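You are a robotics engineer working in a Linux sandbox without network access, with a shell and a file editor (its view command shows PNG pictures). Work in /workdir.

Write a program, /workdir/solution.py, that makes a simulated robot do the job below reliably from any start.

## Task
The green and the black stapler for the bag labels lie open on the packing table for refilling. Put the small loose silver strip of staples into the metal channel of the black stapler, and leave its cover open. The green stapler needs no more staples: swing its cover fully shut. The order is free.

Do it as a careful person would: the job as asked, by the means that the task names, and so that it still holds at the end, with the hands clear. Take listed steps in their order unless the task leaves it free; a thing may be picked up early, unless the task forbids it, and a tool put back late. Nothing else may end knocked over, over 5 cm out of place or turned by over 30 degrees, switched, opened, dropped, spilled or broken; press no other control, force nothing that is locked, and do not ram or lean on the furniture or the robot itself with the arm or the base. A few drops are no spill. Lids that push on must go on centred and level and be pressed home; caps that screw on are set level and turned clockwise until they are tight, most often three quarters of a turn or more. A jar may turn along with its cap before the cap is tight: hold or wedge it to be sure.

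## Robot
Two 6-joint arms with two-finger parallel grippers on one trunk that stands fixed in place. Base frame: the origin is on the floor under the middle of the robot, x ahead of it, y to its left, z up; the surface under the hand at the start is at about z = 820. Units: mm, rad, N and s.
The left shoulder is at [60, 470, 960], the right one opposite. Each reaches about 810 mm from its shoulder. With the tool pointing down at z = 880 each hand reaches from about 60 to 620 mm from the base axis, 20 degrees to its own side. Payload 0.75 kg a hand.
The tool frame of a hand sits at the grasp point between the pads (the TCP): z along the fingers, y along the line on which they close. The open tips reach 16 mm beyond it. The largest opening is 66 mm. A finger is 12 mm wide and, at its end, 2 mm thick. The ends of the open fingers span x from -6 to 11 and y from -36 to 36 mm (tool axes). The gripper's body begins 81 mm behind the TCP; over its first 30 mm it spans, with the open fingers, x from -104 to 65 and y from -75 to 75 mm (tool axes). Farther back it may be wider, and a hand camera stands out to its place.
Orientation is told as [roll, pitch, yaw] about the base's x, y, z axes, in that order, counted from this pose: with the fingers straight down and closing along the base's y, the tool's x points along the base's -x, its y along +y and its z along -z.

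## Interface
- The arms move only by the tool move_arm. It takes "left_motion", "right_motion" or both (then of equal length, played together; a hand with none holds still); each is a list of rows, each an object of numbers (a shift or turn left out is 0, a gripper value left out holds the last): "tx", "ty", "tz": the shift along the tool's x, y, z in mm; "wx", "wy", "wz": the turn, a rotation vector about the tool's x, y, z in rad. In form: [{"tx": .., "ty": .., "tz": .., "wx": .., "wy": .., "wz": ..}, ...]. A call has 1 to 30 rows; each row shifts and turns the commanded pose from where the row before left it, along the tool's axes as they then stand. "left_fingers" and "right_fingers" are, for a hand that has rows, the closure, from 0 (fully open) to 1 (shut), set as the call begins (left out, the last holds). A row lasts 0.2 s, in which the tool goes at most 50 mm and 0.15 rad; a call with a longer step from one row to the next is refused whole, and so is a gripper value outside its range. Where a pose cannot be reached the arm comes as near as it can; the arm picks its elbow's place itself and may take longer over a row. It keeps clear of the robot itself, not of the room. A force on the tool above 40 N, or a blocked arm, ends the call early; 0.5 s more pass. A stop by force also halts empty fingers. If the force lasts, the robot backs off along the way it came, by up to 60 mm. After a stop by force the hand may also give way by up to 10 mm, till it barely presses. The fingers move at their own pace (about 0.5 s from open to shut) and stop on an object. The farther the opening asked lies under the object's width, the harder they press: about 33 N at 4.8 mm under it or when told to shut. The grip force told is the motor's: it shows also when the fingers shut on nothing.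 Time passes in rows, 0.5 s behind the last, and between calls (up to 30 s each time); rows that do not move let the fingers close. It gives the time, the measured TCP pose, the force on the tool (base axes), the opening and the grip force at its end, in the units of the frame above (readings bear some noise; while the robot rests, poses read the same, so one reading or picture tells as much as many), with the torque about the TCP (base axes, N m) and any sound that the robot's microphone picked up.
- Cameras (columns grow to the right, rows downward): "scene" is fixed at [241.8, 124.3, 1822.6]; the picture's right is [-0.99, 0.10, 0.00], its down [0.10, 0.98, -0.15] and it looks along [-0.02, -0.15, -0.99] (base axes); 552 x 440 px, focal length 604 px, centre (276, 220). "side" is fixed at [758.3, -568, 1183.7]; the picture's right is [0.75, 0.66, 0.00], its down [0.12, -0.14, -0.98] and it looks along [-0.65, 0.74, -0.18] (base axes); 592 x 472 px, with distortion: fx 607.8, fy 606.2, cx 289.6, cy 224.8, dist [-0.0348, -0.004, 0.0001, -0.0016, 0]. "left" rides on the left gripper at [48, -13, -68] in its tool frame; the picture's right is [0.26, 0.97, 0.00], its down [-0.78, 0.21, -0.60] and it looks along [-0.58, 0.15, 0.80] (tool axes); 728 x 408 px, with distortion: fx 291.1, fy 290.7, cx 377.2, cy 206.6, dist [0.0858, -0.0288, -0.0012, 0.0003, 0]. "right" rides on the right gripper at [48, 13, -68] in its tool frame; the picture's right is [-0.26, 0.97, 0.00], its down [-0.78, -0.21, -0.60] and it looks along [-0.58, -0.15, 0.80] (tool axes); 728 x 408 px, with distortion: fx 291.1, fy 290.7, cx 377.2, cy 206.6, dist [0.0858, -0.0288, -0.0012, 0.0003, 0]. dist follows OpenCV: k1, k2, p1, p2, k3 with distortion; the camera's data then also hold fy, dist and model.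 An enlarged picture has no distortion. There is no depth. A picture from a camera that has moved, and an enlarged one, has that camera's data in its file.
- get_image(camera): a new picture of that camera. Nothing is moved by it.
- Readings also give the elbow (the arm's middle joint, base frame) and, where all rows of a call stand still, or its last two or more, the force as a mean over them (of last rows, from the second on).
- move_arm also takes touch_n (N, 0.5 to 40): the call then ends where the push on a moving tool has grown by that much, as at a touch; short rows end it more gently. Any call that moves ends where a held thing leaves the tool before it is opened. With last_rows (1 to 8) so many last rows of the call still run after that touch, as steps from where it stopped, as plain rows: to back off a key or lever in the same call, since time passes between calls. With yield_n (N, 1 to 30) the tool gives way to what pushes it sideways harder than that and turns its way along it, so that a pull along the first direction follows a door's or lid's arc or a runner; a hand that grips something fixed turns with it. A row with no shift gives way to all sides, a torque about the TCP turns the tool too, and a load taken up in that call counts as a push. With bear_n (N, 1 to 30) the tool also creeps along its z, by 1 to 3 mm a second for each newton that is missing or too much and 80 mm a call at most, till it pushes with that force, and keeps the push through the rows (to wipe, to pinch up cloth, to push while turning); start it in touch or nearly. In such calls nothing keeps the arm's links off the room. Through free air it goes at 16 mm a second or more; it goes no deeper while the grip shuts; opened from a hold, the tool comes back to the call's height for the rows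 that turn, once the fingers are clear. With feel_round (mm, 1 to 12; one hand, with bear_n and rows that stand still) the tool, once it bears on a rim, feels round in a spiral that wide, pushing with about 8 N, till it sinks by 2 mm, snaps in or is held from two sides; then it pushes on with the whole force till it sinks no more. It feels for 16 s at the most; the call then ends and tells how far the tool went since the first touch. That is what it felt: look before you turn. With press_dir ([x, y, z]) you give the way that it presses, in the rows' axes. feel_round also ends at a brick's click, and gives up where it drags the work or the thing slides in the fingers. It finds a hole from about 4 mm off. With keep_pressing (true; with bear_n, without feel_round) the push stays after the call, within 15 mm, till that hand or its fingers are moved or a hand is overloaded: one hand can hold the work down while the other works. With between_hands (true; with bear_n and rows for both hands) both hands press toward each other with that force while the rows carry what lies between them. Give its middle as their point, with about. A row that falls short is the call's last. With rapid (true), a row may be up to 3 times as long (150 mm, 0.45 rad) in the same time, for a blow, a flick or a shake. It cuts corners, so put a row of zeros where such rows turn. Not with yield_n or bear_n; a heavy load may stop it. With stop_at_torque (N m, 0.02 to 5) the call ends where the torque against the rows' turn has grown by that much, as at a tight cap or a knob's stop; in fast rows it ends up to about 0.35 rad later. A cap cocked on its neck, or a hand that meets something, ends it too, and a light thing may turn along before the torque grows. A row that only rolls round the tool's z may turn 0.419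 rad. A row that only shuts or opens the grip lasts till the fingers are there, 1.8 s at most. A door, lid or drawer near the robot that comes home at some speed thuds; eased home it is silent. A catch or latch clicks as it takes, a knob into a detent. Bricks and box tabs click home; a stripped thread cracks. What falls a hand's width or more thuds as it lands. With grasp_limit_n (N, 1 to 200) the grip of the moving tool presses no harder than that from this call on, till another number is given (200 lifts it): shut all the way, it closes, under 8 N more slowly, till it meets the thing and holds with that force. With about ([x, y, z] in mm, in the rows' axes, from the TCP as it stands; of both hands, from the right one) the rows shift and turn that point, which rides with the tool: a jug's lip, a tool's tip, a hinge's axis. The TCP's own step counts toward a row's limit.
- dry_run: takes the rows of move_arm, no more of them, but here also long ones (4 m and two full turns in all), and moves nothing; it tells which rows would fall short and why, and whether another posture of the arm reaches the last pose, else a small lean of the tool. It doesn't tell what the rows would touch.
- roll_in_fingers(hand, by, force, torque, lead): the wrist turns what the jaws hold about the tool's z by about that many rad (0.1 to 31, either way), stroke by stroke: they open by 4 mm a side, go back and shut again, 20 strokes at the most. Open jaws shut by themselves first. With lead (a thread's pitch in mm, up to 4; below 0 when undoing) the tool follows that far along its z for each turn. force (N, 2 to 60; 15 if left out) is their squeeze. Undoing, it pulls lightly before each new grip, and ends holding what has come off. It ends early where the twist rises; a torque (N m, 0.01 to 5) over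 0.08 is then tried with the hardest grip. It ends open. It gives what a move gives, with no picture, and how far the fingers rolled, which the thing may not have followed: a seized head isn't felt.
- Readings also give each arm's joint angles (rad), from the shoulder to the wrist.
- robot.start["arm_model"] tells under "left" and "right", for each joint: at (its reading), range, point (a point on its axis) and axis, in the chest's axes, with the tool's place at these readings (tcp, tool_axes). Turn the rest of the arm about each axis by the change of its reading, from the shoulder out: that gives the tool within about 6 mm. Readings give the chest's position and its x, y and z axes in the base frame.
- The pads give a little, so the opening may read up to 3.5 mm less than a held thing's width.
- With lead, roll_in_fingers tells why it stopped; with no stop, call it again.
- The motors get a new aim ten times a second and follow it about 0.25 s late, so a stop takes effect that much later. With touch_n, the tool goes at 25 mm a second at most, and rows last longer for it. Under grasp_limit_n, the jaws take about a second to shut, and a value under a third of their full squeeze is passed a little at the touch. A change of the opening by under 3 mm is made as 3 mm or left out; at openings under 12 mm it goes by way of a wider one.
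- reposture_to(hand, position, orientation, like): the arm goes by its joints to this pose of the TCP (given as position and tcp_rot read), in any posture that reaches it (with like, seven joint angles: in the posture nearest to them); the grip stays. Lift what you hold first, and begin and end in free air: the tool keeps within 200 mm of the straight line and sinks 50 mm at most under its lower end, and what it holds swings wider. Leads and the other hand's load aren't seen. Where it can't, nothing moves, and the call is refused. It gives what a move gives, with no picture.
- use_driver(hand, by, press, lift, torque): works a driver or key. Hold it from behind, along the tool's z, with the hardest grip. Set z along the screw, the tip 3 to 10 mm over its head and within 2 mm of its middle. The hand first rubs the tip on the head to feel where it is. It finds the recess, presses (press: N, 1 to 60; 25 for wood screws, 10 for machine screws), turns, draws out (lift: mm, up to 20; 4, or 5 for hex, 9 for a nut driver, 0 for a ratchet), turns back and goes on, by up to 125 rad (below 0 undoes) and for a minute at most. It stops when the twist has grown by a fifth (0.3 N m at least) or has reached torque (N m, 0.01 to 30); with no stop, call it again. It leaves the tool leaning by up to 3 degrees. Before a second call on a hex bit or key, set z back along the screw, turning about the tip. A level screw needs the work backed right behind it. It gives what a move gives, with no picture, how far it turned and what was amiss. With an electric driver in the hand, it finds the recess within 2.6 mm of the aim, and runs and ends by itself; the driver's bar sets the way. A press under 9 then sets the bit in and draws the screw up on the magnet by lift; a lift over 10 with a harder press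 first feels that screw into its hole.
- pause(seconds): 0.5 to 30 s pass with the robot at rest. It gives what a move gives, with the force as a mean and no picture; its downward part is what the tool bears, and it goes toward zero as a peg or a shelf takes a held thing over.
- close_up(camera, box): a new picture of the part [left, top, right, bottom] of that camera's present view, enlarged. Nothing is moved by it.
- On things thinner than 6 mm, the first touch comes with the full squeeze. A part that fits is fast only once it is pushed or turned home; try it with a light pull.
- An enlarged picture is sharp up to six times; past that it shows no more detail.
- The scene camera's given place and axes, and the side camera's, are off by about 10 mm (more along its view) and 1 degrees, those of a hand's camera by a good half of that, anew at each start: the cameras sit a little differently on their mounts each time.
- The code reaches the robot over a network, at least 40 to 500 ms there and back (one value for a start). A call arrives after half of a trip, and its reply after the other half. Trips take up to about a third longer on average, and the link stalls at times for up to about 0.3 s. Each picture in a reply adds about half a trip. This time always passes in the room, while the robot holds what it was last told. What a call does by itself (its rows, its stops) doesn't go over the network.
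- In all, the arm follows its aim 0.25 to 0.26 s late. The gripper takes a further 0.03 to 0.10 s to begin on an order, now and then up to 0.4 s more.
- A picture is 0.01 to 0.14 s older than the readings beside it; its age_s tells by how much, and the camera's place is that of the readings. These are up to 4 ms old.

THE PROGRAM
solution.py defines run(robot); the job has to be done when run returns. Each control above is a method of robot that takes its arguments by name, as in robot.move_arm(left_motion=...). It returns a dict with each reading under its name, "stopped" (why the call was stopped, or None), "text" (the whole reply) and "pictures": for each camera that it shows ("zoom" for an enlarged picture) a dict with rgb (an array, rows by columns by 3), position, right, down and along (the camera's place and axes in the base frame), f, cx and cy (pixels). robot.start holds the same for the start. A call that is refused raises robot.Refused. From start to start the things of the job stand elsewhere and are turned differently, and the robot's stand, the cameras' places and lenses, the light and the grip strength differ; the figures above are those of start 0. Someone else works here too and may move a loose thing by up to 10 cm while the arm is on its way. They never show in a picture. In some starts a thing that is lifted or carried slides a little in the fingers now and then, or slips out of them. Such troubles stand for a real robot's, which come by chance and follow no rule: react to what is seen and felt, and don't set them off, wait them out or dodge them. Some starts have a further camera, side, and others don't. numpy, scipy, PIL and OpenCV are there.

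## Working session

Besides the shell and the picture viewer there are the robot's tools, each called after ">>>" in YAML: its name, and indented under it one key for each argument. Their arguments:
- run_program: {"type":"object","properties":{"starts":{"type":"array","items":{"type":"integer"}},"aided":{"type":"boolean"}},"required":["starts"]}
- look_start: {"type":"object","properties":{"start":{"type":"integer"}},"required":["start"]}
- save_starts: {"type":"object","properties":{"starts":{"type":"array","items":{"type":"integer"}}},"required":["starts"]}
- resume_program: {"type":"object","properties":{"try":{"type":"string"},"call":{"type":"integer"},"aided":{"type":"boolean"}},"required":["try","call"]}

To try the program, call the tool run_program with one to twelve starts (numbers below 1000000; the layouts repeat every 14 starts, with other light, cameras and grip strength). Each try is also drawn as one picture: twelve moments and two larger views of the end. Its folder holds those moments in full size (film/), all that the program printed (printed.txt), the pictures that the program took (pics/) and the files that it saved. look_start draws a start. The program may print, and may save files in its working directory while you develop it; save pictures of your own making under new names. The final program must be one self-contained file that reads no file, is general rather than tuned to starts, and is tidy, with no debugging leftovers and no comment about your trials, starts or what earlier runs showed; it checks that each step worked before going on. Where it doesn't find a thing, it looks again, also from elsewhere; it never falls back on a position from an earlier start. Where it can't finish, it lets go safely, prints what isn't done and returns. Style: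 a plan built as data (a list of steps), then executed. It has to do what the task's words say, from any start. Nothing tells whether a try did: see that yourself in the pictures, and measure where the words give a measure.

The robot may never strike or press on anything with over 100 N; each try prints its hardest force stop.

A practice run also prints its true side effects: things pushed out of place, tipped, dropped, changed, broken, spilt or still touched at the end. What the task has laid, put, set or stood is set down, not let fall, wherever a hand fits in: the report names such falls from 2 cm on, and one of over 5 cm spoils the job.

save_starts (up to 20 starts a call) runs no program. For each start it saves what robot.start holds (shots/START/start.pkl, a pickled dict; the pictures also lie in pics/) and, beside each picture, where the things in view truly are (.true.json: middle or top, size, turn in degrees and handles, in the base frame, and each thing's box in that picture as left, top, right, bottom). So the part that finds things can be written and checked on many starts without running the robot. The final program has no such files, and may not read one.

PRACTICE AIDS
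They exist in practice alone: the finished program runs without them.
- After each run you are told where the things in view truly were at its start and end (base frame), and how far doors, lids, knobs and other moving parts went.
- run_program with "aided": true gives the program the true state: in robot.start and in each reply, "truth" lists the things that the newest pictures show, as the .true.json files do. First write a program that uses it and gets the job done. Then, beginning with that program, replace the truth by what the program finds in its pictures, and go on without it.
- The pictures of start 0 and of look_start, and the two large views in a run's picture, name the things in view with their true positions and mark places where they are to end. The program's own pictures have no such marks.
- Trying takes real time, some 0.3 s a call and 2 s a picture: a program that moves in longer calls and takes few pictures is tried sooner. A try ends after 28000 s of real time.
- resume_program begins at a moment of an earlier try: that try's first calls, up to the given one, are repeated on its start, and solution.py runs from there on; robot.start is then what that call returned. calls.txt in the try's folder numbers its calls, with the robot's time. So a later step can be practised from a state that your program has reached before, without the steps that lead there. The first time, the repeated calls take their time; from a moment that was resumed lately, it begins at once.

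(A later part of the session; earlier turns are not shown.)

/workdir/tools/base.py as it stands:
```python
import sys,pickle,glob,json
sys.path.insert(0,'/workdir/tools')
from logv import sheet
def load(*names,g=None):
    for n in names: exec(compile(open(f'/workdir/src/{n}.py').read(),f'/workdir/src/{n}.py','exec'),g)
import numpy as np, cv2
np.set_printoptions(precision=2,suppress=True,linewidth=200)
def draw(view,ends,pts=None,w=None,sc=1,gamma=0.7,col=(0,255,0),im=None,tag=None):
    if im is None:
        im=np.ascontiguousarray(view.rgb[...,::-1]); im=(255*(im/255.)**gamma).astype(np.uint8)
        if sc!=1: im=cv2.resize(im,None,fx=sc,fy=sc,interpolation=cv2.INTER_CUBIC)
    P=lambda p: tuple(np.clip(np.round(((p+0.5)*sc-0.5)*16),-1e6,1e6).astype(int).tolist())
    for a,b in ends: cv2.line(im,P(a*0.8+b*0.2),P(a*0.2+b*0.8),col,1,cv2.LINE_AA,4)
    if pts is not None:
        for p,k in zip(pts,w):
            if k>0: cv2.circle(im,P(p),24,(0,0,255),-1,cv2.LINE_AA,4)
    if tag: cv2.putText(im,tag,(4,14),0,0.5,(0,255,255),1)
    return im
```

```bash
cd /workdir && cat src/a_motion.py && cat src/dev.py
```

```text
"""Shuts the green stapler and puts the loose strip of staples into the black one.

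The scene camera shows roughly where the things lie. The hands' cameras then fit simple models to their edges, which
gives each thing's place together with the error of the hand's readings. The right hand pinches the green cover and
swings it shut in two grips. The left hand takes the strip by its sides, after turning it onto its legs if need be, and
lowers it into the channel. The plan is at the end of the file.

Lengths are in mm and angles in rad; a pose is a 4 x 4 matrix.
"""
from collections import namedtuple
from copy import copy
from itertools import product

import numpy as np
import cv2
from numpy.lib.stride_tricks import sliding_window_view
from scipy import ndimage
from scipy.optimize import least_squares
from scipy.spatial.transform import Rotation


class Setback(Exception):
    """A step didn't work; the message tells what was noticed."""


def require(condition, complaint):
    if not condition:
        raise Setback(complaint)


X, Y, Z = np.eye(3)
TOOL_DOWN = np.diag([-1.0, 1.0, -1.0])


def turn(vector):
    return cv2.Rodrigues(np.asarray(vector, float))[0]


def turn_of(matrix):
    return Rotation.from_matrix(matrix[:3, :3]).as_rotvec()


def wrapped(angle, period=2 * np.pi):
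    return (angle + period / 2) % period - period / 2


def pose(position=(0, 0, 0), axes=np.eye(3)):
    result = np.eye(4)
    result[:3, :3], result[:3, 3] = axes, position
    return result


def inverse(frame):
    return pose(-frame[:3, :3].T @ frame[:3, 3], frame[:3, :3].T)


def carry(frame, points):
    return np.asarray(points, float) @ frame[:3, :3].T + frame[:3, 3]


def about(point, vector):
    """The motion that turns about a point by a rotation vector."""
    return pose(point) @ pose(axes=turn(vector)) @ pose(-np.asarray(point))


def raised(frame, height):
    return pose(Z * height) @ frame


def backed(frame, distance):
    """The hand's pose drawn back along its fingers."""
    return frame @ pose(-Z * distance)


def tool_pose(position, yaw, lean=0.0, roll=0.0):
    """Fingers down, turned by yaw, their tips leaning ahead (away from the camera) by lean and to the left by roll."""
    return pose(position, turn(Z * yaw) @ turn(X * roll) @ turn(-Y * lean) @ TOOL_DOWN)


def between(start, end, step=25.0, angle=0.09):
    """Evenly spaced poses from start (left out) to end."""
    shift = end[:3, 3] - start[:3, 3]
    spin = turn_of(inverse(start) @ end)
    count = int(max(1, np.ceil(np.linalg.norm(shift) / step), np.ceil(np.linalg.norm(spin) / angle)))
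    return [pose(start[:3, 3] + shift * k, start[:3, :3] @ turn(spin * k))
            for k in np.arange(1, count + 1) / count]


JOINTS = [0, 1, 3, 4, 5, 6]
TIP = pose(Z * 16)      # Hand poses are those of the point between the fingertips, this far beyond the TCP.
# By how much the aim of each joint leads its reading while it falls, and while it grows.
USUAL_LAG = np.array([[-2.5, -40, -13, -2, -3, -4], [2.5, -2, 2, 2, 3, 4]]) * 1e-3


class Chain:
    """Forward and inverse kinematics of one arm."""

    def __init__(self, start, side):
        model = start["arm_model"][side]
        chest = pose(start["chest position"], np.array(start["chest axes"]).T)
        self.zero = np.array(model["at"])[JOINTS]
        self.range = np.array(model["range"])[JOINTS]
        self.points = carry(chest, np.array(model["point"])[JOINTS])
        axes = np.array(model["axis"])[JOINTS] @ chest[:3, :3].T
        self.axes = axes / np.linalg.norm(axes, axis=1, keepdims=True)
        self.tool = chest @ pose(model["tcp"], Rotation.from_matrix(np.array(model["tool_axes"]).T).as_matrix()) @ TIP

    def forward(self, angles):
        """The tool's pose and its Jacobian."""
        frame, points, axes = np.eye(4), [], []
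        for point, axis, angle in zip(self.points, self.axes, angles - self.zero):
            points.append(carry(frame, point))
            axes.append(frame[:3, :3] @ axis)
            spin = turn(axis * angle)
            frame = frame @ pose(point - spin @ point, spin)
        frame = frame @ self.tool
        return frame, np.vstack([np.cross(axes, frame[:3, 3] - np.array(points)).T, np.array(axes).T])

    def solve(self, goal, angles):
        """The joint angles near the given ones that reach the goal, and by how much they miss it."""
        angles, weight = np.array(angles, float), np.array([1, 1, 1, 200, 200, 200.0])
        for _ in range(40):
            frame, jacobian = self.forward(angles)
            miss = weight * np.r_[goal[:3, 3] - frame[:3, 3], cv2.Rodrigues(goal[:3, :3] @ frame[:3, :3].T)[0].ravel()]
            if np.linalg.norm(miss) < 0.005:
                break
            jacobian = jacobian * weight[:, None]
            step = np.linalg.solve(jacobian.T @ jacobian + 9 * np.eye(6), jacobian.T @ miss)
            angles += step * min(1.0, 0.4 / np.abs(step).max())
            angles[2] = max(angles[2], 0.25)
        return angles, np.linalg.norm(miss)

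    def allows(self, angles, margin=0.0):
        return ((angles > self.range[:, 0] + margin) & (angles < self.range[:, 1] - margin)).all()

    def posture(self, goal):
        """The joint angles that reach the goal in the arm's usual posture; None if there are none."""
        angles, present, wanted = self.zero.copy(), self.tool[:3, 0], goal[:3, 0]
        angles[5] += np.arctan2(np.cross(present, wanted) @ self.axes[5], present @ wanted)
        angles, miss = self.solve(goal, angles)
        angles[5] = wrapped(angles[5])
        return angles if miss < 1 and self.allows(angles, 0.08) else None

    def ease(self, goal):
        """How far the elbow is bent at that pose (a nearly straight arm can't tell forces); 0 if it is out of reach."""
        angles = self.posture(goal)
        return 0.0 if angles is None else angles[2]

    def line(self, start, end, step=25.0):
        """Poses along the straight line from start (left out) to end, turning the way that the wrist allows."""
        first, last = self.posture(start), self.posture(end)
        if first is None or last is None or abs(last[5] - first[5]) < 2:
            return between(start, end, step)
        middle = pose((start[:3, 3] + end[:3, 3]) / 2, self.forward((first + last) / 2)[0][:3, :3])
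        return between(start, middle, step) + between(middle, end, step)


class Arm:
    """Moves one arm so that its readings follow a path, allowing for the friction in each joint."""

    def __init__(self, robot, side):
        self.robot, self.side = robot, side
        self.chain = Chain(robot.start, side)
        self.lag = USUAL_LAG.copy()
        self.clicked = False
        self.read(robot.start)
        self.lose_command()

    def read(self, reply):
        get = lambda name: reply[f"{self.side}_{name}"]
        self.reply, self.opening = reply, get("opening")
        self.pose = pose(get("position"), Rotation.from_euler("xyz", get("tcp_rot")).as_matrix() @ TOOL_DOWN) @ TIP
        self.angles = self.chain.solve(self.pose, np.array(get("joint angles"))[JOINTS])[0]
        self.clicked |= "click" in reply["text"]

    def lose_command(self):
        """At the start and after a stop, the commanded pose is known only roughly."""
        self.command, self.aim, self.exact = self.pose, self.angles.copy(), False

    def regain_command(self):
        """Commands an absolute pose, in free air, so that the commanded pose is known exactly again."""
        if not self.exact:
            aim = self.angles + self.lag.mean(0)
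            goal = self.chain.forward(aim)[0]
            euler = Rotation.from_matrix(goal[:3, :3] @ TOOL_DOWN).as_euler("xyz")
            self.read(self.robot.reposture_to(hand=self.side, position=(goal @ inverse(TIP))[:3, 3].tolist(),
                                              orientation=euler.tolist(), like=np.insert(aim, 2, 0.0).tolist()))
            self.command, self.aim, self.exact = goal, aim, True

    def send(self, aims, **options):
        """Commands the poses of these joint angles, one row each or more."""
        rows, last = [], self.command
        for aim in aims:
            for frame in between(last, self.chain.forward(aim)[0], 46.0, 0.145):
                step = TIP @ inverse(last) @ frame @ inverse(TIP)
                rows.append(dict(zip(("tx", "ty", "tz", "wx", "wy", "wz"), map(float, np.r_[step[:3, 3], turn_of(step)]))))
                last = frame
        for first in range(0, len(rows), 30):
            self.read(self.robot.move_arm(**{f"{self.side}_motion": rows[first:first + 30]}, **options))
            stopped = self.reply["stopped"] or ("out of reach" in self.reply["text"] and "stopped short of its goal")
            if stopped:
                self.lose_command()
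                raise Setback(f"the {self.side} arm was {stopped.split(';')[0]}")
        self.command, self.aim = last, aims[-1]

    def learn(self, directions, gain):
        """Updates the lags of the joints that have just been driven in these directions."""
        for joint in np.flatnonzero(directions):
            side = int(directions[joint] > 0)
            surprise = np.clip(self.aim[joint] - self.angles[joint] - self.lag[side, joint], -0.02, 0.02)
            self.lag[:, joint] += gain * surprise * np.where(np.arange(2) == side, 1.0, 0.4)
        leeway = np.array([4, 22, 12, 6, 6, 6]) * 1e-3
        self.lag = np.clip(self.lag, USUAL_LAG - leeway, USUAL_LAG + leeway)

    def follow(self, path):
        """Takes the tool through the poses of the path."""
        angles = self.angles
        lag, aims, run = self.aim - angles, [], np.zeros(6)
        for frame in path:
            goal, miss = self.chain.solve(frame, angles)
            step = goal - angles
            require(miss < 1 and self.chain.allows(goal) and np.abs(step).max() < 0.6 and goal[2] > min(0.5, angles[2]),
                    f"the {self.side} arm can't reach there")
            change = (np.where(step > 0, self.lag[1], self.lag[0]) - lag) * np.clip(np.abs(step) / 0.002, 0, 1)
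            if not aims and np.abs(change).max() > 0.012:
                aims.append(angles + lag + 0.7 * change)
            lag = lag + change
            run = np.where(step * run >= 0, run + step, step)
            aims.append(goal + lag)
            angles = goal
        self.send(aims + aims[-1:] * 2)
        self.learn(run * (np.abs(run) > 0.01), 0.5)

    def go(self, goal, step=25.0):
        self.follow(self.chain.line(self.pose, goal, step))

    def resting(self):
        """An aim at which no joint creeps."""
        middle, play = self.lag.mean(0), 0.2 * np.abs(self.lag[1] - self.lag[0]) + 0.001
        return self.angles + np.clip(self.aim - self.angles, middle - play, middle + play)

    def nudge(self, goal, weights):
        """One small shift toward the goal, by the three big joints only, as those of the wrist stick and slip."""
        slopes = np.vstack([weights @ self.chain.forward(self.angles)[1][:3, :3], np.diag([30.0, 100, 200])])
        step = np.r_[np.linalg.lstsq(slopes, np.r_[weights @ (goal - self.pose)[:3, 3], 0, 0, 0], rcond=None)[0], 0, 0, 0]
        step[np.abs(step) < [0.0003, 0.001, 0.0015, 1, 1, 1]] = 0
        aim = np.where(step == 0, self.resting(), self.angles + 0.85 * step + np.where(step > 0, self.lag[1], self.lag[0]))
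        self.send([aim] * 4)
        self.learn(step, 0.35)

    def settle(self, goal, tolerance, frame=None):
        """Goes to the goal, and corrects till the readings are within the tolerances along its axes, or that frame's.

        If it doesn't get there, something may be in the way: it stops pushing and forgets the lags learnt meanwhile."""
        lag = self.lag.copy()
        weights = (goal if frame is None else frame)[:3, :3].T / np.asarray(tolerance)[:, None]
        for _ in range(8):
            miss = (goal - self.pose)[:3, 3]
            if np.linalg.norm(miss) > 7 or np.linalg.norm(turn_of(inverse(goal) @ self.pose)) > 0.022:
                self.go(goal)
            elif np.abs(weights @ miss).max() > 1:
                self.nudge(goal, weights)
            else:
                return
        self.lag = lag
        self.send([self.resting()])

    def touch_down(self, depth):
        """Lowers the tool in small steps, that deep at most, till it stays behind because something bears it."""
        self.go(raised(self.pose, -3))
        heights = [self.pose[2, 3]]
        for lowered in np.arange(1.5, depth, 1.5):
            self.send([self.chain.solve(raised(self.command, -1.5), self.aim)[0]] * 2)
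            heights.append(self.pose[2, 3])
            sunk = heights[0] - heights[-1]
            if lowered - sunk > 7 or (sunk > 2 and np.ptp(heights[-3:]) < 0.8):
                return self.send([self.resting()])
        raise Setback(f"the {self.side} hand doesn't meet the table")

    def grip(self, opening, **options):
        """Sets the fingers to this opening with the arm at rest, and waits till they are there or stand still."""
        options[f"{self.side}_fingers"] = float(np.clip(1 - opening / 66.0, 0, 1))
        self.send([self.resting()], **options)
        before = np.inf
        while abs(self.opening - opening) > 2 and abs(self.opening - before) > 0.5:
            before = self.opening
            self.read(self.robot.pause(seconds=0.5))


import pickle, os
np.set_printoptions(precision=1, suppress=True, linewidth=250)
LOG = []; TRUTH = {}
def note(*a):
    with open('dev.txt', 'a') as f: print(*a, file=f)
def show(a, tag, goal=None):
    s = f"{tag} t={a.reply['clock']} p={a.pose[:3,3]} F={np.linalg.norm(a.reply[a.side+'_contact_force']):.0f} op={a.opening} elbow={a.angles[2]:.2f} lag={np.round((a.aim-a.angles)*1000).astype(int)}"
    if goal is not None: s += f" err={a.pose[:3,3]-goal[:3,3]} {turn_of(a.pose@inverse(goal))*1000}"
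    extra = [l for l in a.reply['text'].split('\n') if not l.startswith(('left', 'right', 'chest', 'clock'))]
    note(s, a.reply['stopped'] or '', ' | '.join(extra)[:200])
def keep(view, tag, **more):
    LOG.append(dict(tag=f'{len(LOG)}{tag}', f=view.f, centre=view.centre, rgb=view.rgb, free=view.free > 0.99, frame=view.frame, hand=getattr(view, 'hand', None), **more))
    with open('log.pkl', 'ab') as f: pickle.dump(LOG[-1], f)
    return LOG[-1]['tag']
def wrap(cls, name):
    def deco(fn):
        inner = getattr(cls, name)
        f = lambda self, *a, **k: fn(inner, self, *a, **k)
        f.__name__ = name; setattr(cls, name, f)
    return deco
WAY = {STRIP: 's', SIDEWAYS_STRIP: 'w', UPTURNED_STRIP: 'u', BLACK_STAPLER: 'b', GREEN_STAPLER: 'g'}
_match_edges = match_edges; LAST = {}
def match_edges(view, belief, place, kinds, noise):
    b, s = _match_edges(view, belief, place, kinds, noise); LAST['e'] = (place(b.mean), s, kinds); return b, s
@wrap(Track, 'fit')
def _(inner, self, view, thing):
    LAST['e'] = (np.zeros((0, 2, 2)), np.zeros(0), np.zeros(0))
    b, s = inner(self, view, thing); self.fits = getattr(self, 'fits', {}); self.fits[thing] = (s, LAST['e']); return b, s
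@wrap(Track, 'match')
def _(inner, self, view):
    prior, seen = self.belief, self.seen_from; self.fits = {}
    ok = inner(self, view); h = self.hand; last = self.fits[self.thing][1]
    tag = keep(view, WAY[self.thing], ends=last[0], support=last[1], kinds=last[2], prior=(prior.mean.copy(), prior.cov), seen=seen,
               post=(self.belief.mean.copy(), self.belief.cov), mount=h.mount, opening=h.opening, thing=self.thing.name, ok=ok, angles=h.angles)
    rel = inverse(self.frame) @ self.true(view.hand)
    before = inverse(lying(*prior.mean[6:9])) @ adjusted(view.hand, prior.mean)
    sup = '/'.join(f'{s:.2f}' for s, _ in self.fits.values())
    note(f"  {tag} {'ok' if ok else 'FAIL'} {sup} z{view.f/291:.1f} tip={rel[:3,3]} d={rel[:3,3]-before[:3,3]} e={self.belief.mean[2]:.1f} {np.degrees(self.belief.mean[3:6])} p={self.params[:2].round()} {np.degrees(self.params[2:])}")
    return ok
_spot = spot
def spot(view, thing, low, high):
    p, s = _spot(view, thing, low, high)
    note(f"  spot {WAY[thing]} {s:.2f} {p[:2].round()}", keep(view, 'x') if s < thing.least_score else ''); return p, s
_way_up = way_up
def way_up(track, view):
    track.fits = {}; r = _way_up(track, view); note('  way_up', WAY[r], [round(s, 2) for s, _ in track.fits.values()]); return r
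_strip_end = strip_end
def strip_end(view, frame):
    r = _strip_end(view, frame); q = np.nan_to_num(r); note(f'  end {q.max():.2f} at {28.2 + 0.2 * q.argmax():.1f} from {28.2 + 0.2 * np.isfinite(r).argmax():.0f}'); return r
_green_part = green_part; HELD = []
def green_part(view):
    r = _green_part(view); HELD.append(r); note(f'  likeness {(r & HELD[0]).sum() / max((r | HELD[0]).sum(), 1):.2f}', keep(view, 'p')); return r
@wrap(Job, 'swing_cover')
def _(inner, self):
    HELD.clear(); inner(self)
@wrap(Job, 'review_cover')
def _(inner, self):
    inner(self); note(f'  strayed {self.strayed():.0f}', self.tracks[GREEN_STAPLER].params[:2] - self.home.belief.mean[6:8])
@wrap(Hand, 'calibrate')
def _(inner, self):
    inner(self); note('  calibrate', self.calibrated, self.mount[:3, 3] - self.nominal[:3, 3])
@wrap(Arm, 'send')
def _(inner, self, *a, **k):
    try: inner(self, *a, **k)
    except Setback:
        show(self, '    STOP'); raise
    F = np.linalg.norm(self.reply[self.side + '_contact_force'])
    if F > 30 or 'heard' in self.reply['text']: show(self, '    !')
@wrap(Arm, 'learn')
def _(inner, self, directions, gain):
    with open('lag.pkl', 'ab') as f: pickle.dump(dict(side=self.side, t=self.reply['clock'], q=self.angles, p=self.pose[:3, 3], d=directions, seen=self.aim - self.angles, lag=self.lag.copy(), gain=gain), f)
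    inner(self, directions, gain)
@wrap(Arm, 'follow')
def _(inner, self, path):
    inner(self, path)
    if len(path) > 8 and self.side == 'left' and self.opening < 10: note('  arrived', (self.pose - path[-1])[:3, 3], len(path))
@wrap(Arm, 'touch_down')
def _(inner, self, depth):
    zs = []; send = self.send
    def spy(*a, **k):
        send(*a, **k); zs.append((round(self.pose[2, 3], 1), round(self.reply[self.side + '_contact_force'][2])))
    self.send = spy; z0 = self.pose[2, 3]
    try: inner(self, depth)
    finally:
        del self.send; note('  touch', round(z0, 1), ' '.join(f'{z}/{f}' for z, f in zs))
@wrap(Arm, 'settle')
def _(inner, self, goal, tolerance, frame=None):
    inner(self, goal, tolerance, frame); miss = (self.pose - goal)[:3, 3] @ (goal if frame is None else frame)[:3, :3]
    if (np.abs(miss) > tolerance).any(): note('  unsettled', miss, tolerance)
def held_pic(J, tag):
    hand = J.left
    note('  ', keep(hand.look(carry(inverse(holding(J.hold)), STRIP.body()), 12), tag, mount=hand.mount, hold=J.hold, opening=hand.opening), J.hold * [1, 1, 57.3], hand.opening)
@wrap(Job, 'take_strip')
def _(inner, self, way):
    note('  way', way and np.degrees(way)); inner(self, way); held_pic(self, 'held')
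@wrap(Job, 'release')
def _(inner, self):
    hand = self.left; held_pic(self, 'last')
    rel = lambda: (inverse(self.seat(self.hold if self.hold is not None else hold)) @ self.tracks[BLACK_STAPLER].true(hand.pose))
    hold = self.hold; a = rel(); inner(self); b = rel(); R = self.seat((0, 0, 0))[:3, :3].T @ self.seat(hold)[:3, :3]; a[:3, 3] = R @ a[:3, 3]; b[:3, 3] = R @ b[:3, 3]
    if np.linalg.norm(a[:3, 3]) < 15: note('  release', a[:3, 3].round(2).tolist(), np.degrees(turn_of(a)), b[:3, 3].round(2).tolist())
@wrap(Job, 'pinch_over_walls')
def _(inner, self, hold):
    hand = self.left; grip = hand.grip
    def spy(o, **k):
        grip(o, **k)
        if o == 0: note('  pinch', hand.opening, (self.tracks[BLACK_STAPLER].true(hand.pose) - self.seat(hold))[:3, 3] @ self.seat((0, 0, 0))[:3, :3], keep(hand.look(block([-20, 20], [-12, 12], [0]), 12), 'pinch'))
    hand.grip = spy
    try: return inner(self, hold)
    finally: del hand.grip
for _name in ('clear_channel', 'survey', 'pinch_cover', 'swing_cover', 'inspect_channel', 'find_strip', 'pick_strip', 'carry_strip', 'insert_strip', 'let_go', 'overview', 'tumble_strip', 'set_down'):
    def _make(name, inner):
        def f(self, *a):
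            note('>', name, self.left.reply['clock'], self.right.reply['clock'])
            try: return inner(self, *a)
            except Setback as e: note('SETBACK', name, e); raise
        f.__name__ = name; return f
    setattr(Job, _name, _make(_name, getattr(Job, _name)))
```

```bash
cd /workdir && cat src/b_view.py src/c_things.py && awk 'length>125 {print FILENAME": "FNR}' src/[a-f]_*.py; cat tools/sum.sh; cat tools/lv.py
```

```text
TABLE = 820.0
STEP, LINE, GREY_RIM, GREEN_RIM = range(4)      # Kinds of edge: any step, a glint, outlines against the wood.
RANDOM = np.random.default_rng(0)


class View:
    """An undistorted picture with the pose of its camera (x right, y down, z along the view)."""

    def __init__(self, picture):
        self.f, self.centre = picture["f"], np.array([picture["cx"], picture["cy"]]) - 0.5
        self.rgb, self.free = picture["rgb"], np.ones(picture["rgb"].shape[:2], np.float32)
        if picture.get("dist") is not None:
            lens = lambda fy: np.array([[self.f, 0, self.centre[0]], [0, fy, self.centre[1]], [0, 0, 1]])
            dist = np.array(picture["dist"], float)
            self.rgb, self.free = (cv2.undistort(image, lens(picture["fy"]), dist, None, lens(self.f))
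                                   for image in (self.rgb, self.free))
        axes = np.column_stack([picture["right"], picture["down"], picture["along"]])
        self.frame = pose(picture["position"], Rotation.from_matrix(axes).as_matrix())
        self.size = np.array(self.rgb.shape[1::-1])
        self.soft = cv2.GaussianBlur(self.rgb.astype(np.float32), (0, 0), 0.7) + 8

    def pixels(self, points, frame=None):
        """Where points appear, with the camera at its own pose or at the given one."""
        local = carry(inverse(self.frame if frame is None else frame), points)
        return local[..., :2] / np.maximum(local[..., 2:], 1.0) * self.f + self.centre

    def hide(self, points, frame, margin):
        """Marks what a convex body with these corners covers as not to be used."""
        hull = cv2.convexHull(np.clip(self.pixels(points, frame), -2e4, 2e4).astype(np.int32))
        cv2.fillConvexPoly(self.free, hull, 0)
        cv2.polylines(self.free, [hull], True, 0, 2 * int(margin) + 1)


def sample(image, pixels, outside=0.0):
    """The image's values at any array of pixel positions."""
    flat = np.asarray(pixels, np.float32).reshape(-1, 2)
    padded = np.zeros((-(-len(flat) // 1024) * 1024, 2), np.float32)
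    padded[:len(flat)] = np.clip(flat, -1e4, 1e4)
    values = cv2.remap(image, padded.reshape(-1, 1024, 2), None, cv2.INTER_LINEAR,
                       borderMode=cv2.BORDER_CONSTANT, borderValue=(outside,) * 4)
    return values.reshape(-1, *image.shape[2:])[:len(flat)].reshape(np.shape(pixels)[:-1] + image.shape[2:])


def block(xs, ys, zs):
    """All points that have one of the given values in each coordinate."""
    return np.stack(np.meshgrid(xs, ys, zs, indexing="ij"), -1).reshape(-1, 3).astype(float)


def split(edges, length):
    """Cuts edges (pairs of points) into pieces of about that length."""
    pieces = []
    for start, end in np.asarray(edges, float):
        knots = np.linspace(start + (end - start) * 0.04, end - (end - start) * 0.04,
                            max(1, round(np.linalg.norm(end - start) / length)) + 1)
        pieces += zip(knots[:-1], knots[1:])
    return np.array(pieces).reshape(-1, 2, 3)


def outline(view, corners, frame):
    """The pairs of a convex body's corners that form its outline, each with the outside on the side of its normal."""
    order = cv2.convexHull(view.pixels(corners, frame).astype(np.float32), clockwise=True, returnPoints=False).ravel()
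    return np.stack([order, np.roll(order, -1)], 1)


def covered(corners, pixels):
    """Which of the pixels lie within the convex hull of the corner pixels."""
    hull = cv2.convexHull(corners.astype(np.float32))
    return np.array([cv2.pointPolygonTest(hull, (float(x), float(y)), False) > 0 for x, y in pixels], bool)


def across(ends):
    """Unit normals of image segments."""
    run = ends[..., 1, :] - ends[..., 0, :]
    return run[..., ::-1] * [-1, 1] / np.maximum(np.linalg.norm(run, axis=-1, keepdims=True), 1e-6)


def misses(ends, pixels):
    """Signed distances of pixels from the lines through image segments."""
    return ((pixels - ends[:, 0]) * across(ends)).sum(-1)


def edge_profiles(view, ends, kinds, reach):
    """For each image segment the strength of its kind of edge at each half pixel across it (NaN where it is hidden)."""
    shifts = np.arange(-2 * reach - 4, 2 * reach + 5) / 2
    along = ends[:, None, 0] + np.linspace(0.05, 0.95, 12)[:, None] * (ends[:, None, 1] - ends[:, None, 0])
    grid = along[:, :, None] + shifts[:, None] * across(ends)[:, None, None]
    colours = sample(view.soft, grid, 8.0).mean(1)
    colours /= colours.mean(1, keepdims=True)
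    at = lambda values, offset: values[:, 4 + offset:values.shape[1] - 4 + offset]
    steps, light = at(colours, 1) - at(colours, -1), colours.mean(-1)
    brighter, warmer = steps.mean(-1), steps @ [2, 0, -2]
    strength = np.choose(kinds[:, None], [
        np.hypot(brighter, warmer),
        np.maximum(at(light, 0) - np.maximum(at(light, -4), at(light, 4)), 0),
        np.hypot(0.5 * brighter, np.maximum(warmer, 0)),
        np.maximum(steps @ [1, -2, 1], 0)])
    seen = sample(view.free, grid).min(1) > 0.99
    return shifts[4:-4], np.where(at(seen, -4) & at(seen, 4), strength, np.nan)


def find_edges(view, ends, kinds, reach):
    """The clearest edge near each image segment: a pixel on it, its weight, and whether the segment is in sight."""
    shifts, strength = edge_profiles(view, ends, kinds, int(np.ceil(2 * reach)) + 1)
    peak = (strength[:, 1:-1] > strength[:, :-2]) & (strength[:, 1:-1] >= strength[:, 2:])
    merit = np.where(peak, np.sqrt(strength[:, 1:-1]) * np.exp(-0.5 * (shifts[1:-1] / reach) ** 2), 0)
    best, rows, found = merit.argmax(1) + 1, np.arange(len(ends)), peak.any(1)
    before, top, after = (np.where(found, strength[rows, best + k], 0) for k in (-1, 0, 1))
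    shift = shifts[best] + 0.25 * (before - after) / np.minimum(before - 2 * top + after, -1e-9)
    weight = np.clip((top - 0.02) / 0.05, 0, 1)
    return ends.mean(1) + shift[:, None] * across(ends), weight, ~np.isnan(strength[:, len(shifts) // 2])


class Belief:
    """A Gaussian estimate of some parameters."""

    def __init__(self, mean, cov):
        self.mean = np.array(mean, float)
        self.cov = np.diag(np.square(cov)).astype(float) if np.ndim(cov) == 1 else cov
        self.root = np.linalg.cholesky(self.cov)

    def loosened(self, spread):
        return Belief(self.mean, self.cov + np.diag(np.square(spread)))

    def measured(self, residuals, guess=None):
        """The estimate after a measurement whose residuals are in standard deviations."""
        start = np.zeros(len(self.mean)) if guess is None else np.linalg.solve(self.root, guess - self.mean)
        fit = least_squares(lambda z: np.r_[z, residuals(self.mean + self.root @ z)], start, method="lm", max_nfev=400)
        return Belief(self.mean + self.root @ fit.x, self.root @ np.linalg.inv(fit.jac.T @ fit.jac) @ self.root.T)


def search_edges(view, belief, place, kinds, guess, spread):
    """The parameters within spread standard deviations of the guess that put most of the segments on edges."""
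    ends = place(guess)
    slopes = np.array([misses(ends, place(guess + 0.02 * column).mean(1)) / 0.02 for column in belief.root.T])
    width = np.linalg.norm(slopes, axis=0) * spread
    reach = int(np.clip(3 * width.max(), 4, 120))
    strength = edge_profiles(view, ends, kinds, reach)[1]
    merit = np.where(np.isnan(strength), 0.15, np.minimum(strength / 0.12, 1.5) ** 0.8)
    offset, rows = np.linalg.solve(belief.root, guess - belief.mean), np.arange(len(ends))
    cloud = RANDOM.normal(0, spread, (12000, len(guess)))
    metric = slopes @ slopes.T / len(ends)
    for blur in np.geomspace(max(np.median(width) / 4, 1.0), 0.6, 7):
        smooth = ndimage.gaussian_filter1d(ndimage.maximum_filter1d(merit, 2 * int(blur) + 1, axis=1), 1.5 * blur, axis=1)
        index = np.clip(np.rint(2 * (cloud @ slopes + reach)).astype(int), 0, 4 * reach)
        score = smooth[rows, index].sum(1) * 60 / len(ends) - 0.25 * ((cloud + offset) ** 2).sum(1)
        best = cloud[np.argsort(-score)[:150]]
        precision = metric * len(guess) / blur ** 2 + np.eye(len(guess)) / (0.4 * spread) ** 2
        jitter = np.linalg.cholesky(np.linalg.inv(precision))
        cloud = np.vstack([best, np.repeat(best, 30, 0) + RANDOM.normal(size=(4500, len(guess))) @ jitter.T])
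    return guess + belief.root @ best[0]


def match_edges(view, belief, place, kinds, noise):
    """Fits the image segments place(parameters) to the picture, each good to noise pixels.

    Gives the new estimate and, for each segment, how well it lies on an edge (0 to 1; NaN where it is hidden)."""
    guess = belief.mean
    for spread in (1.0, 0.3):
        guess = search_edges(view, belief, place, kinds, guess, spread)
    for reach in (2.0, 1.2):
        pixels, weight, _ = find_edges(view, place(guess), kinds, reach * max(noise, 1.0))

        def residuals(x):
            miss = misses(place(x), pixels) / noise
            return 0.6 * weight * miss / (1 + miss ** 2) ** 0.25

        result = belief.measured(residuals, guess)
        guess = result.mean
    pixels, weight, seen = find_edges(view, place(guess), kinds, max(noise, 1.0))
    return result, np.where(seen, weight * (np.abs(misses(place(guess), pixels)) < 1 + noise), np.nan)


GREY, DARK, GREEN, WOOD, NOT_WOOD = range(5)


def colour_classes(view):
    """How well each pixel suits each of the five colour classes."""
    red, green, blue = np.moveaxis(np.log(view.soft), -1, 0)
    ramp = lambda values, zero, one: np.clip((values - zero) / (one - zero), 0, 1)
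    warmth, lime, light = red - blue, green - red, (red + green + blue) / 3
    wood = (warmth > 0.25) & (lime > -0.35) & (lime < 0) & (view.free > 0.99)
    usual = [np.median(values[wood]) if wood.any() else 0.5 for values in (warmth, lime, light)]
    greenish = ramp(lime - usual[1], 0.15, 0.28) * ramp(green - blue, 0.25, 0.45)
    grey = ramp(warmth, 0.6 * usual[0], 0.25 * usual[0]) * (1 - greenish)
    dark = grey * ramp(light - usual[2], 0.1, -0.3)
    wood = (1 - grey) * (1 - greenish) * ramp(lime - usual[1], -0.25, -0.12)
    classes = np.dstack([grey, dark, greenish, wood, 1 - wood]).astype(np.float32)
    classes[view.free < 0.99] = 0.4
    return classes


def lying(x, y, yaw):
    """The frame of something that lies on the table."""
    return pose([x, y, TABLE], turn(Z * yaw))


def hinged(points, angle):
    """Points of a part that turns about a stapler's pivot, at that angle or at each of several."""
    cos, sin = np.cos(angle)[..., None], np.sin(angle)[..., None]
    along, side, up = np.moveaxis(points, -1, 0)
    return np.stack([along * cos - up * sin, side + 0 * cos, along * sin + up * cos + Stapler.PIVOT], -1)


def rectangle(first, last, half, height):
    """The four edges of a level rectangle, the outside on the side of their normals when seen from above."""
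    corners = np.array([[first, -half, height], [last, -half, height], [last, half, height], [first, half, height]])
    return np.stack([corners, np.roll(corners, -1, 0)], 1)


def mirrored(points):
    """The points of a thing's right side, followed by those of its left side in reverse order."""
    return np.vstack([points, np.array(points)[::-1] * [1, -1, 1]])


class Strip:
    """The strip of staples in one way of lying, its origin on the table under its middle. Parameters: x, y, yaw."""
    name, LENGTH, WIDTH, HEIGHT, WIRE = "strip of staples", 25.0, 9.3, 5.0, 0.5
    coarse, least_score, least_support = np.array([1.5, 1.5, 0.08]), 0.55, 0.7
    bounds = np.array([[], []])

    def __init__(self, way):
        end = self.LENGTH / 2
        self.width, self.height = (self.HEIGHT, self.WIDTH) if way == "sideways" else (self.WIDTH, self.HEIGHT)
        self.anchor, self.marks = Z * self.height, block([-12, 12], [0], [self.height])
        self.slack = 0.15 if way == "sideways" else 0.03
        top, floor = (rectangle(-end, end, self.width / 2, height) for height in (self.height, self.WIRE))
        floor_ends = split(floor[[1, 3]] * [1, 0.7, 1], 1.5)
        if way == "upright":        # Pieces of its outline, each set with the face against which it doesn't show.
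            self.parts = [(split(top, 2.5), None)]
        elif way == "sideways":
            self.parts = [(split(top, 1.5), floor[:, 0]), (floor_ends, top[:, 0]),
                          *((split(floor[[k]], 3.0), np.vstack([top[:, 0], floor[2 - k]])) for k in (0, 2))]
        else:
            self.parts = [(split(top[[0, 2]], 2.5), None), (floor_ends, None)]

    def body(self, params=None):
        return block([-self.LENGTH / 2, self.LENGTH / 2], [-self.width / 2, self.width / 2], [0, self.height])

    def patches(self, params):
        """Groups of points, each with the colour class that it shows."""
        around = np.vstack([block([-12, -4, 4, 12], [-10, 10], [3]), block([-19, 19], [-4, 4], [3])])
        return [(block([-10, -5, 0, 5, 10], np.array([-0.27, 0, 0.27]) * self.width, [self.height]), GREY), (around, WOOD)]

    def edges(self, view, camera, params):
        """A function from the parameters to pieces of edge in the thing's frame, and their kinds."""
        hidden = lambda pieces, face: covered(view.pixels(face, camera), view.pixels(pieces.mean(1), camera))
        shown = np.vstack([pieces if face is None else pieces[~hidden(pieces, face)] for pieces, face in self.parts])
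        return lambda _: shown, np.full(len(shown), GREY_RIM)


class Stapler:
    """A stapler, its origin under the pivot. Parameters: x, y, yaw, the angles of the cover and of the magazine."""
    PIVOT, WALL, FLOOR = 19.0, -2.5, -9.0       # The pivot's height; the channel's heights over the pivot's line.
    RISE, OPEN, SHUT = np.radians([14, 139, 18.5])
    anchor, marks = np.array([30, 0, 22]), block([0, 100], [0], [20])
    slack, least_score, least_support = 0.1, 0.5, 0.6

    def __init__(self, name, length, colour, lowest):
        self.name, self.length, self.colour = name, length, colour
        self.bounds = np.array([[lowest, self.RISE], [self.OPEN, self.RISE]])
        self.coarse = np.array([3, 3, 0.04, min((self.OPEN - lowest) / 4, 0.06), 0.002])
        self.base = mirrored([[16, -12.4, 6.5], [length - 22, -12.4, 5.4], [length, -12.4, 3.9]])
        self.magazine = block([5, length - 6.8], [-6.9, 6.9], [self.WALL, -10.7])
        self.cover = mirrored([[along, -11.2, up] for along, up in (
            (5, -2.7), (length - 7, -2.7), (length - 0.5, 2.3), (length - 2.5, 9), (length - 24, 12.5), (5, 13))])

    def body(self, params):
        """Points all over the stapler, in its frame."""
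        spots = np.linspace(-13, self.length, 18)
        return np.vstack([block(spots, [-13, 13], [6]), block([-13, 0, 13], [-15, 15], [19, 31]),
                          hinged(block(spots[2:] - 7, [-7, 7], [self.WALL]), params[4]),
                          hinged(block(spots[2:], [-12, 0, 12], [-3, 13]), params[3])])

    def hide(self, view, camera, params):
        """Marks what the stapler covers in the picture, taken from that pose in its frame, as not to be used."""
        for corners in (self.base, hinged(self.magazine, params[4]), hinged(self.cover, params[3])):
            view.hide(corners, camera, 1)

    def patches(self, params):
        """Groups of points, each with the colour class that it shows."""
        spots = np.linspace(18, self.length - 10, 7)
        metal = np.vstack([hinged(block(spots, [-3, 3], [-4]), self.RISE), block(spots, [-8, 8], [5])])
        nose = np.vstack([hinged(block([self.length - 14], [-3, 3], [-4]), self.RISE),
                          block([self.length - 6], [-8, 8], [4])])
        around = np.vstack([block(spots, [-30, 30], [15]), block([self.length + 25], [-8, 8], [20])])
        cover = hinged(block(spots + 4, [-7, 7], [5]), params[:, 3])
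        tip = hinged(block([self.length - 16, self.length - 8], [-6, 6], [5]), params[:, 3])
        beside = hinged(np.vstack([block(spots[2:], [-24, 24], [5]), block([self.length + 14], [-6, 6], [5])]), params[:, 3])
        behind = block([-30, -45, -60], [-6, 6], [10]) + X * self.length * np.minimum(np.cos(params[:, 3, None, None]), 0)
        return [(cover, self.colour), *product((metal, nose, tip), [NOT_WOOD]), *product((around, beside, behind), [WOOD])]

    def edges(self, view, camera, params):
        """A function from the parameters to pieces of edge in the thing's frame, and their kinds."""
        front = self.length - 6.8
        walls = rectangle(16, front, 6.85, self.WALL)
        cover, magazine = hinged(self.cover, params[3]), hinged(self.magazine, params[4])
        rim = GREEN_RIM if self.colour == GREEN else GREY_RIM
        parts = [(None, split(np.stack([self.base[:-1], self.base[1:]], 1), 7), GREY_RIM, [cover, magazine]),
                 (3, split(self.cover[outline(view, cover, camera)], 7), rim, []),
                 (4, split(walls[[0, 2]], 7), STEP, [cover]),
                 (4, split(walls[[1]], 3), GREY_RIM, [cover]),
                 (4, split(rectangle(front - 15.5, front, 4.5, self.FLOOR + 5)[[3]], 3), STEP, [cover])]
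        if view.f / np.linalg.norm(camera[:3, 3] - self.anchor) > 4:
            parts += [(4, split(rectangle(16, front - 3, 5.7, self.WALL)[[0, 2]], 4), LINE, [cover]),
                      (4, split(rectangle(12, 29.6, 4.4, -7)[:3], 3), LINE, [cover])]
        swung = lambda hinge, pieces, x: pieces if hinge is None else hinged(pieces, x[hinge])
        shown, kinds = [], []
        for hinge, pieces, kind, screens in parts:
            middles = view.pixels(swung(hinge, pieces, params).mean(1), camera)
            seen = pieces[:, :, 0].min(1) > 11
            for screen in screens:
                seen &= ~covered(view.pixels(screen, camera), middles)
            shown.append((hinge, pieces[seen]))
            kinds += [kind] * seen.sum()
        return lambda x: np.concatenate([swung(hinge, pieces, x) for hinge, pieces in shown]), np.array(kinds)


def spot(view, thing, low, high):
    """The parameters between the bounds with which the thing's colours suit the picture best, and a score from 0 to 1."""
    low, high = np.array(low, float), np.array(high, float)
    classes = colour_classes(view)
    scale = view.f / abs(view.frame[2, 3] - TABLE)
    maps = [cv2.GaussianBlur(classes[..., k], (0, 0), max(0.8 * scale, 0.3)) for k in range(5)]

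    def project(points, params):
        cos, sin = np.cos(params[:, 2:3]), np.sin(params[:, 2:3])
        x, y, z = np.moveaxis(points, -1, 0)
        return view.pixels(np.stack([params[:, :1] + x * cos - y * sin, params[:, 1:2] + x * sin + y * cos,
                                     TABLE + z + 0 * cos], -1))

    def scores(params):
        fits = [sample(maps[colour], project(points, params), 0.3).mean(1) for points, colour in thing.patches(params)]
        return np.prod(fits, 0) ** (2 / len(fits))

    cloud = RANDOM.uniform(low, high, (400000, len(low)))
    middles = project(thing.anchor[None], cloud)[:, 0]
    nearby = cv2.blur(maps[WOOD], (int(70 * scale) + 1,) * 2)
    cloud = cloud[np.argsort(-np.minimum(sample(maps[NOT_WOOD], middles), 0.6) * np.minimum(sample(nearby, middles), 0.3),
                             kind="stable")[:30000]]
    for step in (3.0, 2.0, 1.2, 0.7, 0.4, 0.2):
        best = cloud[np.argsort(-scores(cloud))[:200]]
        jitter = RANDOM.normal(size=(4000, len(low))) * thing.coarse * step / 1.5
        cloud = np.vstack([best, np.clip(np.repeat(best, 20, 0) + jitter, low, high)])
    return best[0], scores(best[:1])[0]


def legs_up(view, camera):
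    """Whether a strip seen lengthwise from that pose in its frame lies on its back: its legs then stand out beyond it."""
    points = block(-np.sign(camera[0, 3]) * np.linspace(13.3, 14.5, 7), np.arange(-80, 81) / 10, [Strip.HEIGHT])
    silvery = np.log(sample(view.soft, view.pixels(points, camera), 8.0)).reshape(7, -1, 3).mean(0) @ [-0.7, 0.3, 1.3]
    ridges = silvery[12:-12] - np.maximum(silvery[:-24], silvery[24:])
    return min(ridges[:35].max(), ridges[-35:].max()) > 0.13


def strip_end(view, frame):
    """For each place along the channel of the stapler at that frame, how clearly the end of a seated strip shows there.

    Seen from the pivot's side, its top is bright against the shade under it, across the whole width and for some
    millimetres on, unlike a glint. Places that the picture doesn't show give NaN."""
    along = np.arange(27, 88, 0.2)
    points = hinged(block(along, np.linspace(-3.2, 3.2, 9), [Stapler.FLOOR + Strip.HEIGHT]), Stapler.RISE)
    pixels = view.pixels(carry(frame, points)).reshape(len(along), -1, 2)
    light = np.where(sample(view.free, pixels) > 0.99, np.log(sample(view.soft, pixels, 8.0).mean(-1)), np.nan)
    stretches = sliding_window_view(light, 19, axis=0)
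    steps = stretches[..., 6:].min(-1) - stretches[..., 0]
    return sliding_window_view(steps, 7, axis=0).max(-1).min(1)
src/e_job.py: 251
#!/bin/bash
# short account of dev logs: sum.sh RUN
for d in /workdir/runs/$1_*; do echo "== $(basename $d)"; grep -h "SETBACK\|STOP\|unsettled\|release\|FAIL\|way_up [uw]\|    !\|calibrate False" $d/dev.txt | grep -v "heard: click" | cut -c1-120; grep -h "  end " $d/dev.txt | tail -2 | tr -d '\n'; echo; grep -h "g ok\|likeness\|strayed" $d/dev.txt | awk '/likeness/{l=$2; next} /strayed/{printf "[like %s strayed %s] ", l, $2; next} {if($3<0.75) printf "%s ", $3}'; echo; done
# lv.py RUN cols scale [tags/indices..] : overlays of logged fits
from base import *
def entries(run):
    out=[]
    with open(sorted(glob.glob(f'/workdir/runs/{run}*'))[-1]+'/log.pkl','rb') as f:
        while True:
            try: out.append(pickle.load(f))
            except EOFError: return out
class V: pass
def overlay(e,lines=True,tag=''):
    v=V(); v.rgb=e['rgb']; im=draw(v,[],tag=tag+e['tag'])
    if 'ends' in e and lines:
        s=e['support']; draw(v,e['ends'][s>0.3],im=im); draw(v,e['ends'][s<=0.3],col=(0,0,255),im=im)
    return im
if __name__=='__main__':
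    ims=[]
    for run in sys.argv[1].split(','):
        L=entries(run); want=sys.argv[4:]
        for w in want or map(str,range(len(L))):
            raw=w.endswith('r'); w=w[:-1] if raw else w
            for e in ([L[int(w)]] if w.lstrip('-').isdigit() else [e for e in L if e['tag'].lstrip('0123456789')==w]): ims.append(overlay(e,not raw,run[4:]+' '))
    sheet(ims,int(sys.argv[2]),'/workdir/view/m.png',float(sys.argv[3]))
```

```bash
cd /workdir/tools && python3 lv.py 038_start81 2 1 3 3r 7 7r && head -40 ../runs/038_start81/dev.txt | cut -c1-200
```

```text
> survey 0.0 0.0
> overview 0.0 0.0
  spot s 0.98 [299. 212.] 
  spot b 1.00 [388.  14.] 
  spot g 1.00 [ 394. -219.] 
  calibrate True [-2.4  2.8 -4.1]
  spot g 1.00 [ 374. -203.] 
  0g ok 0.88 z1.0 tip=[ 27.1 -25.4 190. ] d=[-3.  -6.6 -4.2] e=-4.2 [ 1.5 -1.1  0.1] p=[ 382. -201.] [-47.8 137.5  14. ]
  1g ok 0.96 z2.8 tip=[-45.9 -24.1 191.7] d=[-2.5 -1.8  1.2] e=-1.0 [ 2.  -0.8  0.8] p=[ 381. -202.] [-46.9 138.   13.8]
  2g ok 0.77 z2.4 tip=[ 42.7 -16.4 189.6] d=[ 0.4 -2.6 -1.7] e=-2.6 [ 1.5 -1.1  2.2] p=[ 381. -201.] [-45.4 137.9  13.8]
> pinch_cover 4.5 20.0
  3g FAIL 0.53 z2.8 tip=[-95.6  -0.9 124.9] d=[0. 0. 0.] e=-2.6 [ 1.5 -1.1  2.2] p=[ 381. -201.] [-45.4 137.9  13.8]
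SETBACK pinch_cover the green stapler isn't where it was
> let_go 4.5 27.1
> survey 4.5 29.9
  spot g 1.00 [ 380. -202.] 
  4g ok 0.86 z1.0 tip=[ -0.5 -18.2 194.3] d=[-0.7 -2.8 -1.1] e=-3.7 [ 1.5 -1.4  2.2] p=[ 383. -201.] [-45.6 138.2  14. ]
  5g ok 0.96 z2.8 tip=[-43.  -24.3 193.3] d=[ 0.6 -1.   2.1] e=-1.0 [ 1.9 -0.9  2.2] p=[ 381. -201.] [-45.4 137.9  13.8]
  6g ok 0.83 z2.4 tip=[ 43.9 -12.2 191.5] d=[-1.2 -0.8 -1.9] e=-2.9 [ 1.3 -1.4  2.4] p=[ 382. -201.] [-45.1 138.   13.7]
> pinch_cover 4.5 41.2
  7g FAIL 0.53 z2.8 tip=[-96.2  -0.2 125.6] d=[0. 0. 0.] e=-2.9 [ 1.3 -1.4  2.4] p=[ 382. -201.] [-45.1 138.   13.7]
SETBACK pinch_cover the green stapler isn't where it was
> let_go 4.5 48.5
> survey 4.5 51.3
  spot g 1.00 [ 374. -197.] 
  8g ok 0.85 z1.0 tip=[  0.8 -17.6 192.5] d=[-8.2 -2.6 -0.8] e=-3.7 [ 1.5 -1.3  2.4] p=[ 382. -201.] [-45.4 137.9  14. ]
  9g ok 0.96 z2.9 tip=[-47.4 -24.8 192.5] d=[-3.8 -1.6  2.2] e=-1.1 [ 2.  -0.9  2.5] p=[ 381. -201.] [-45.2 138.   13.8]
  10g ok 0.81 z2.4 tip=[ 41.4 -13.  189.4] d=[-0.3 -0.3 -2.2] e=-3.3 [ 1.4 -1.4  2.6] p=[ 381. -201.] [-44.9 137.8  13.8]
> pinch_cover 4.5 62.3
  11g ok 0.90 z2.7 tip=[-97.9   1.5 121.1] d=[-2.9  0.9 -4.5] e=-7.9 [1.3 0.5 3.4] p=[ 384. -201.] [-44.8 139.1  13.3]
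> swing_cover 4.5 75.8
  likeness 1.00 12p
  likeness 0.81 13p
  likeness 0.77 14p
  likeness 0.72 15p
  likeness 0.72 16p
  likeness 0.72 17p
  spot g 0.88 [ 376. -201.] 
  18g ok 0.90 z1.0 tip=[ 38.8 -15.3 188.6] d=[-5.3 -2.7 -0.3] e=-3.7 [ 1.5 -1.2  2.7] p=[ 386. -200.] [-47.4  79.3  14.1]
  19g ok 0.83 z2.9 tip=[ 38.5 -14.8 188.5] d=[-2.9 -0.8 -0.3] e=-3.8 [ 1.4 -1.2  2.6] p=[ 385. -201.] [-46.8  79.3  13.9]
```

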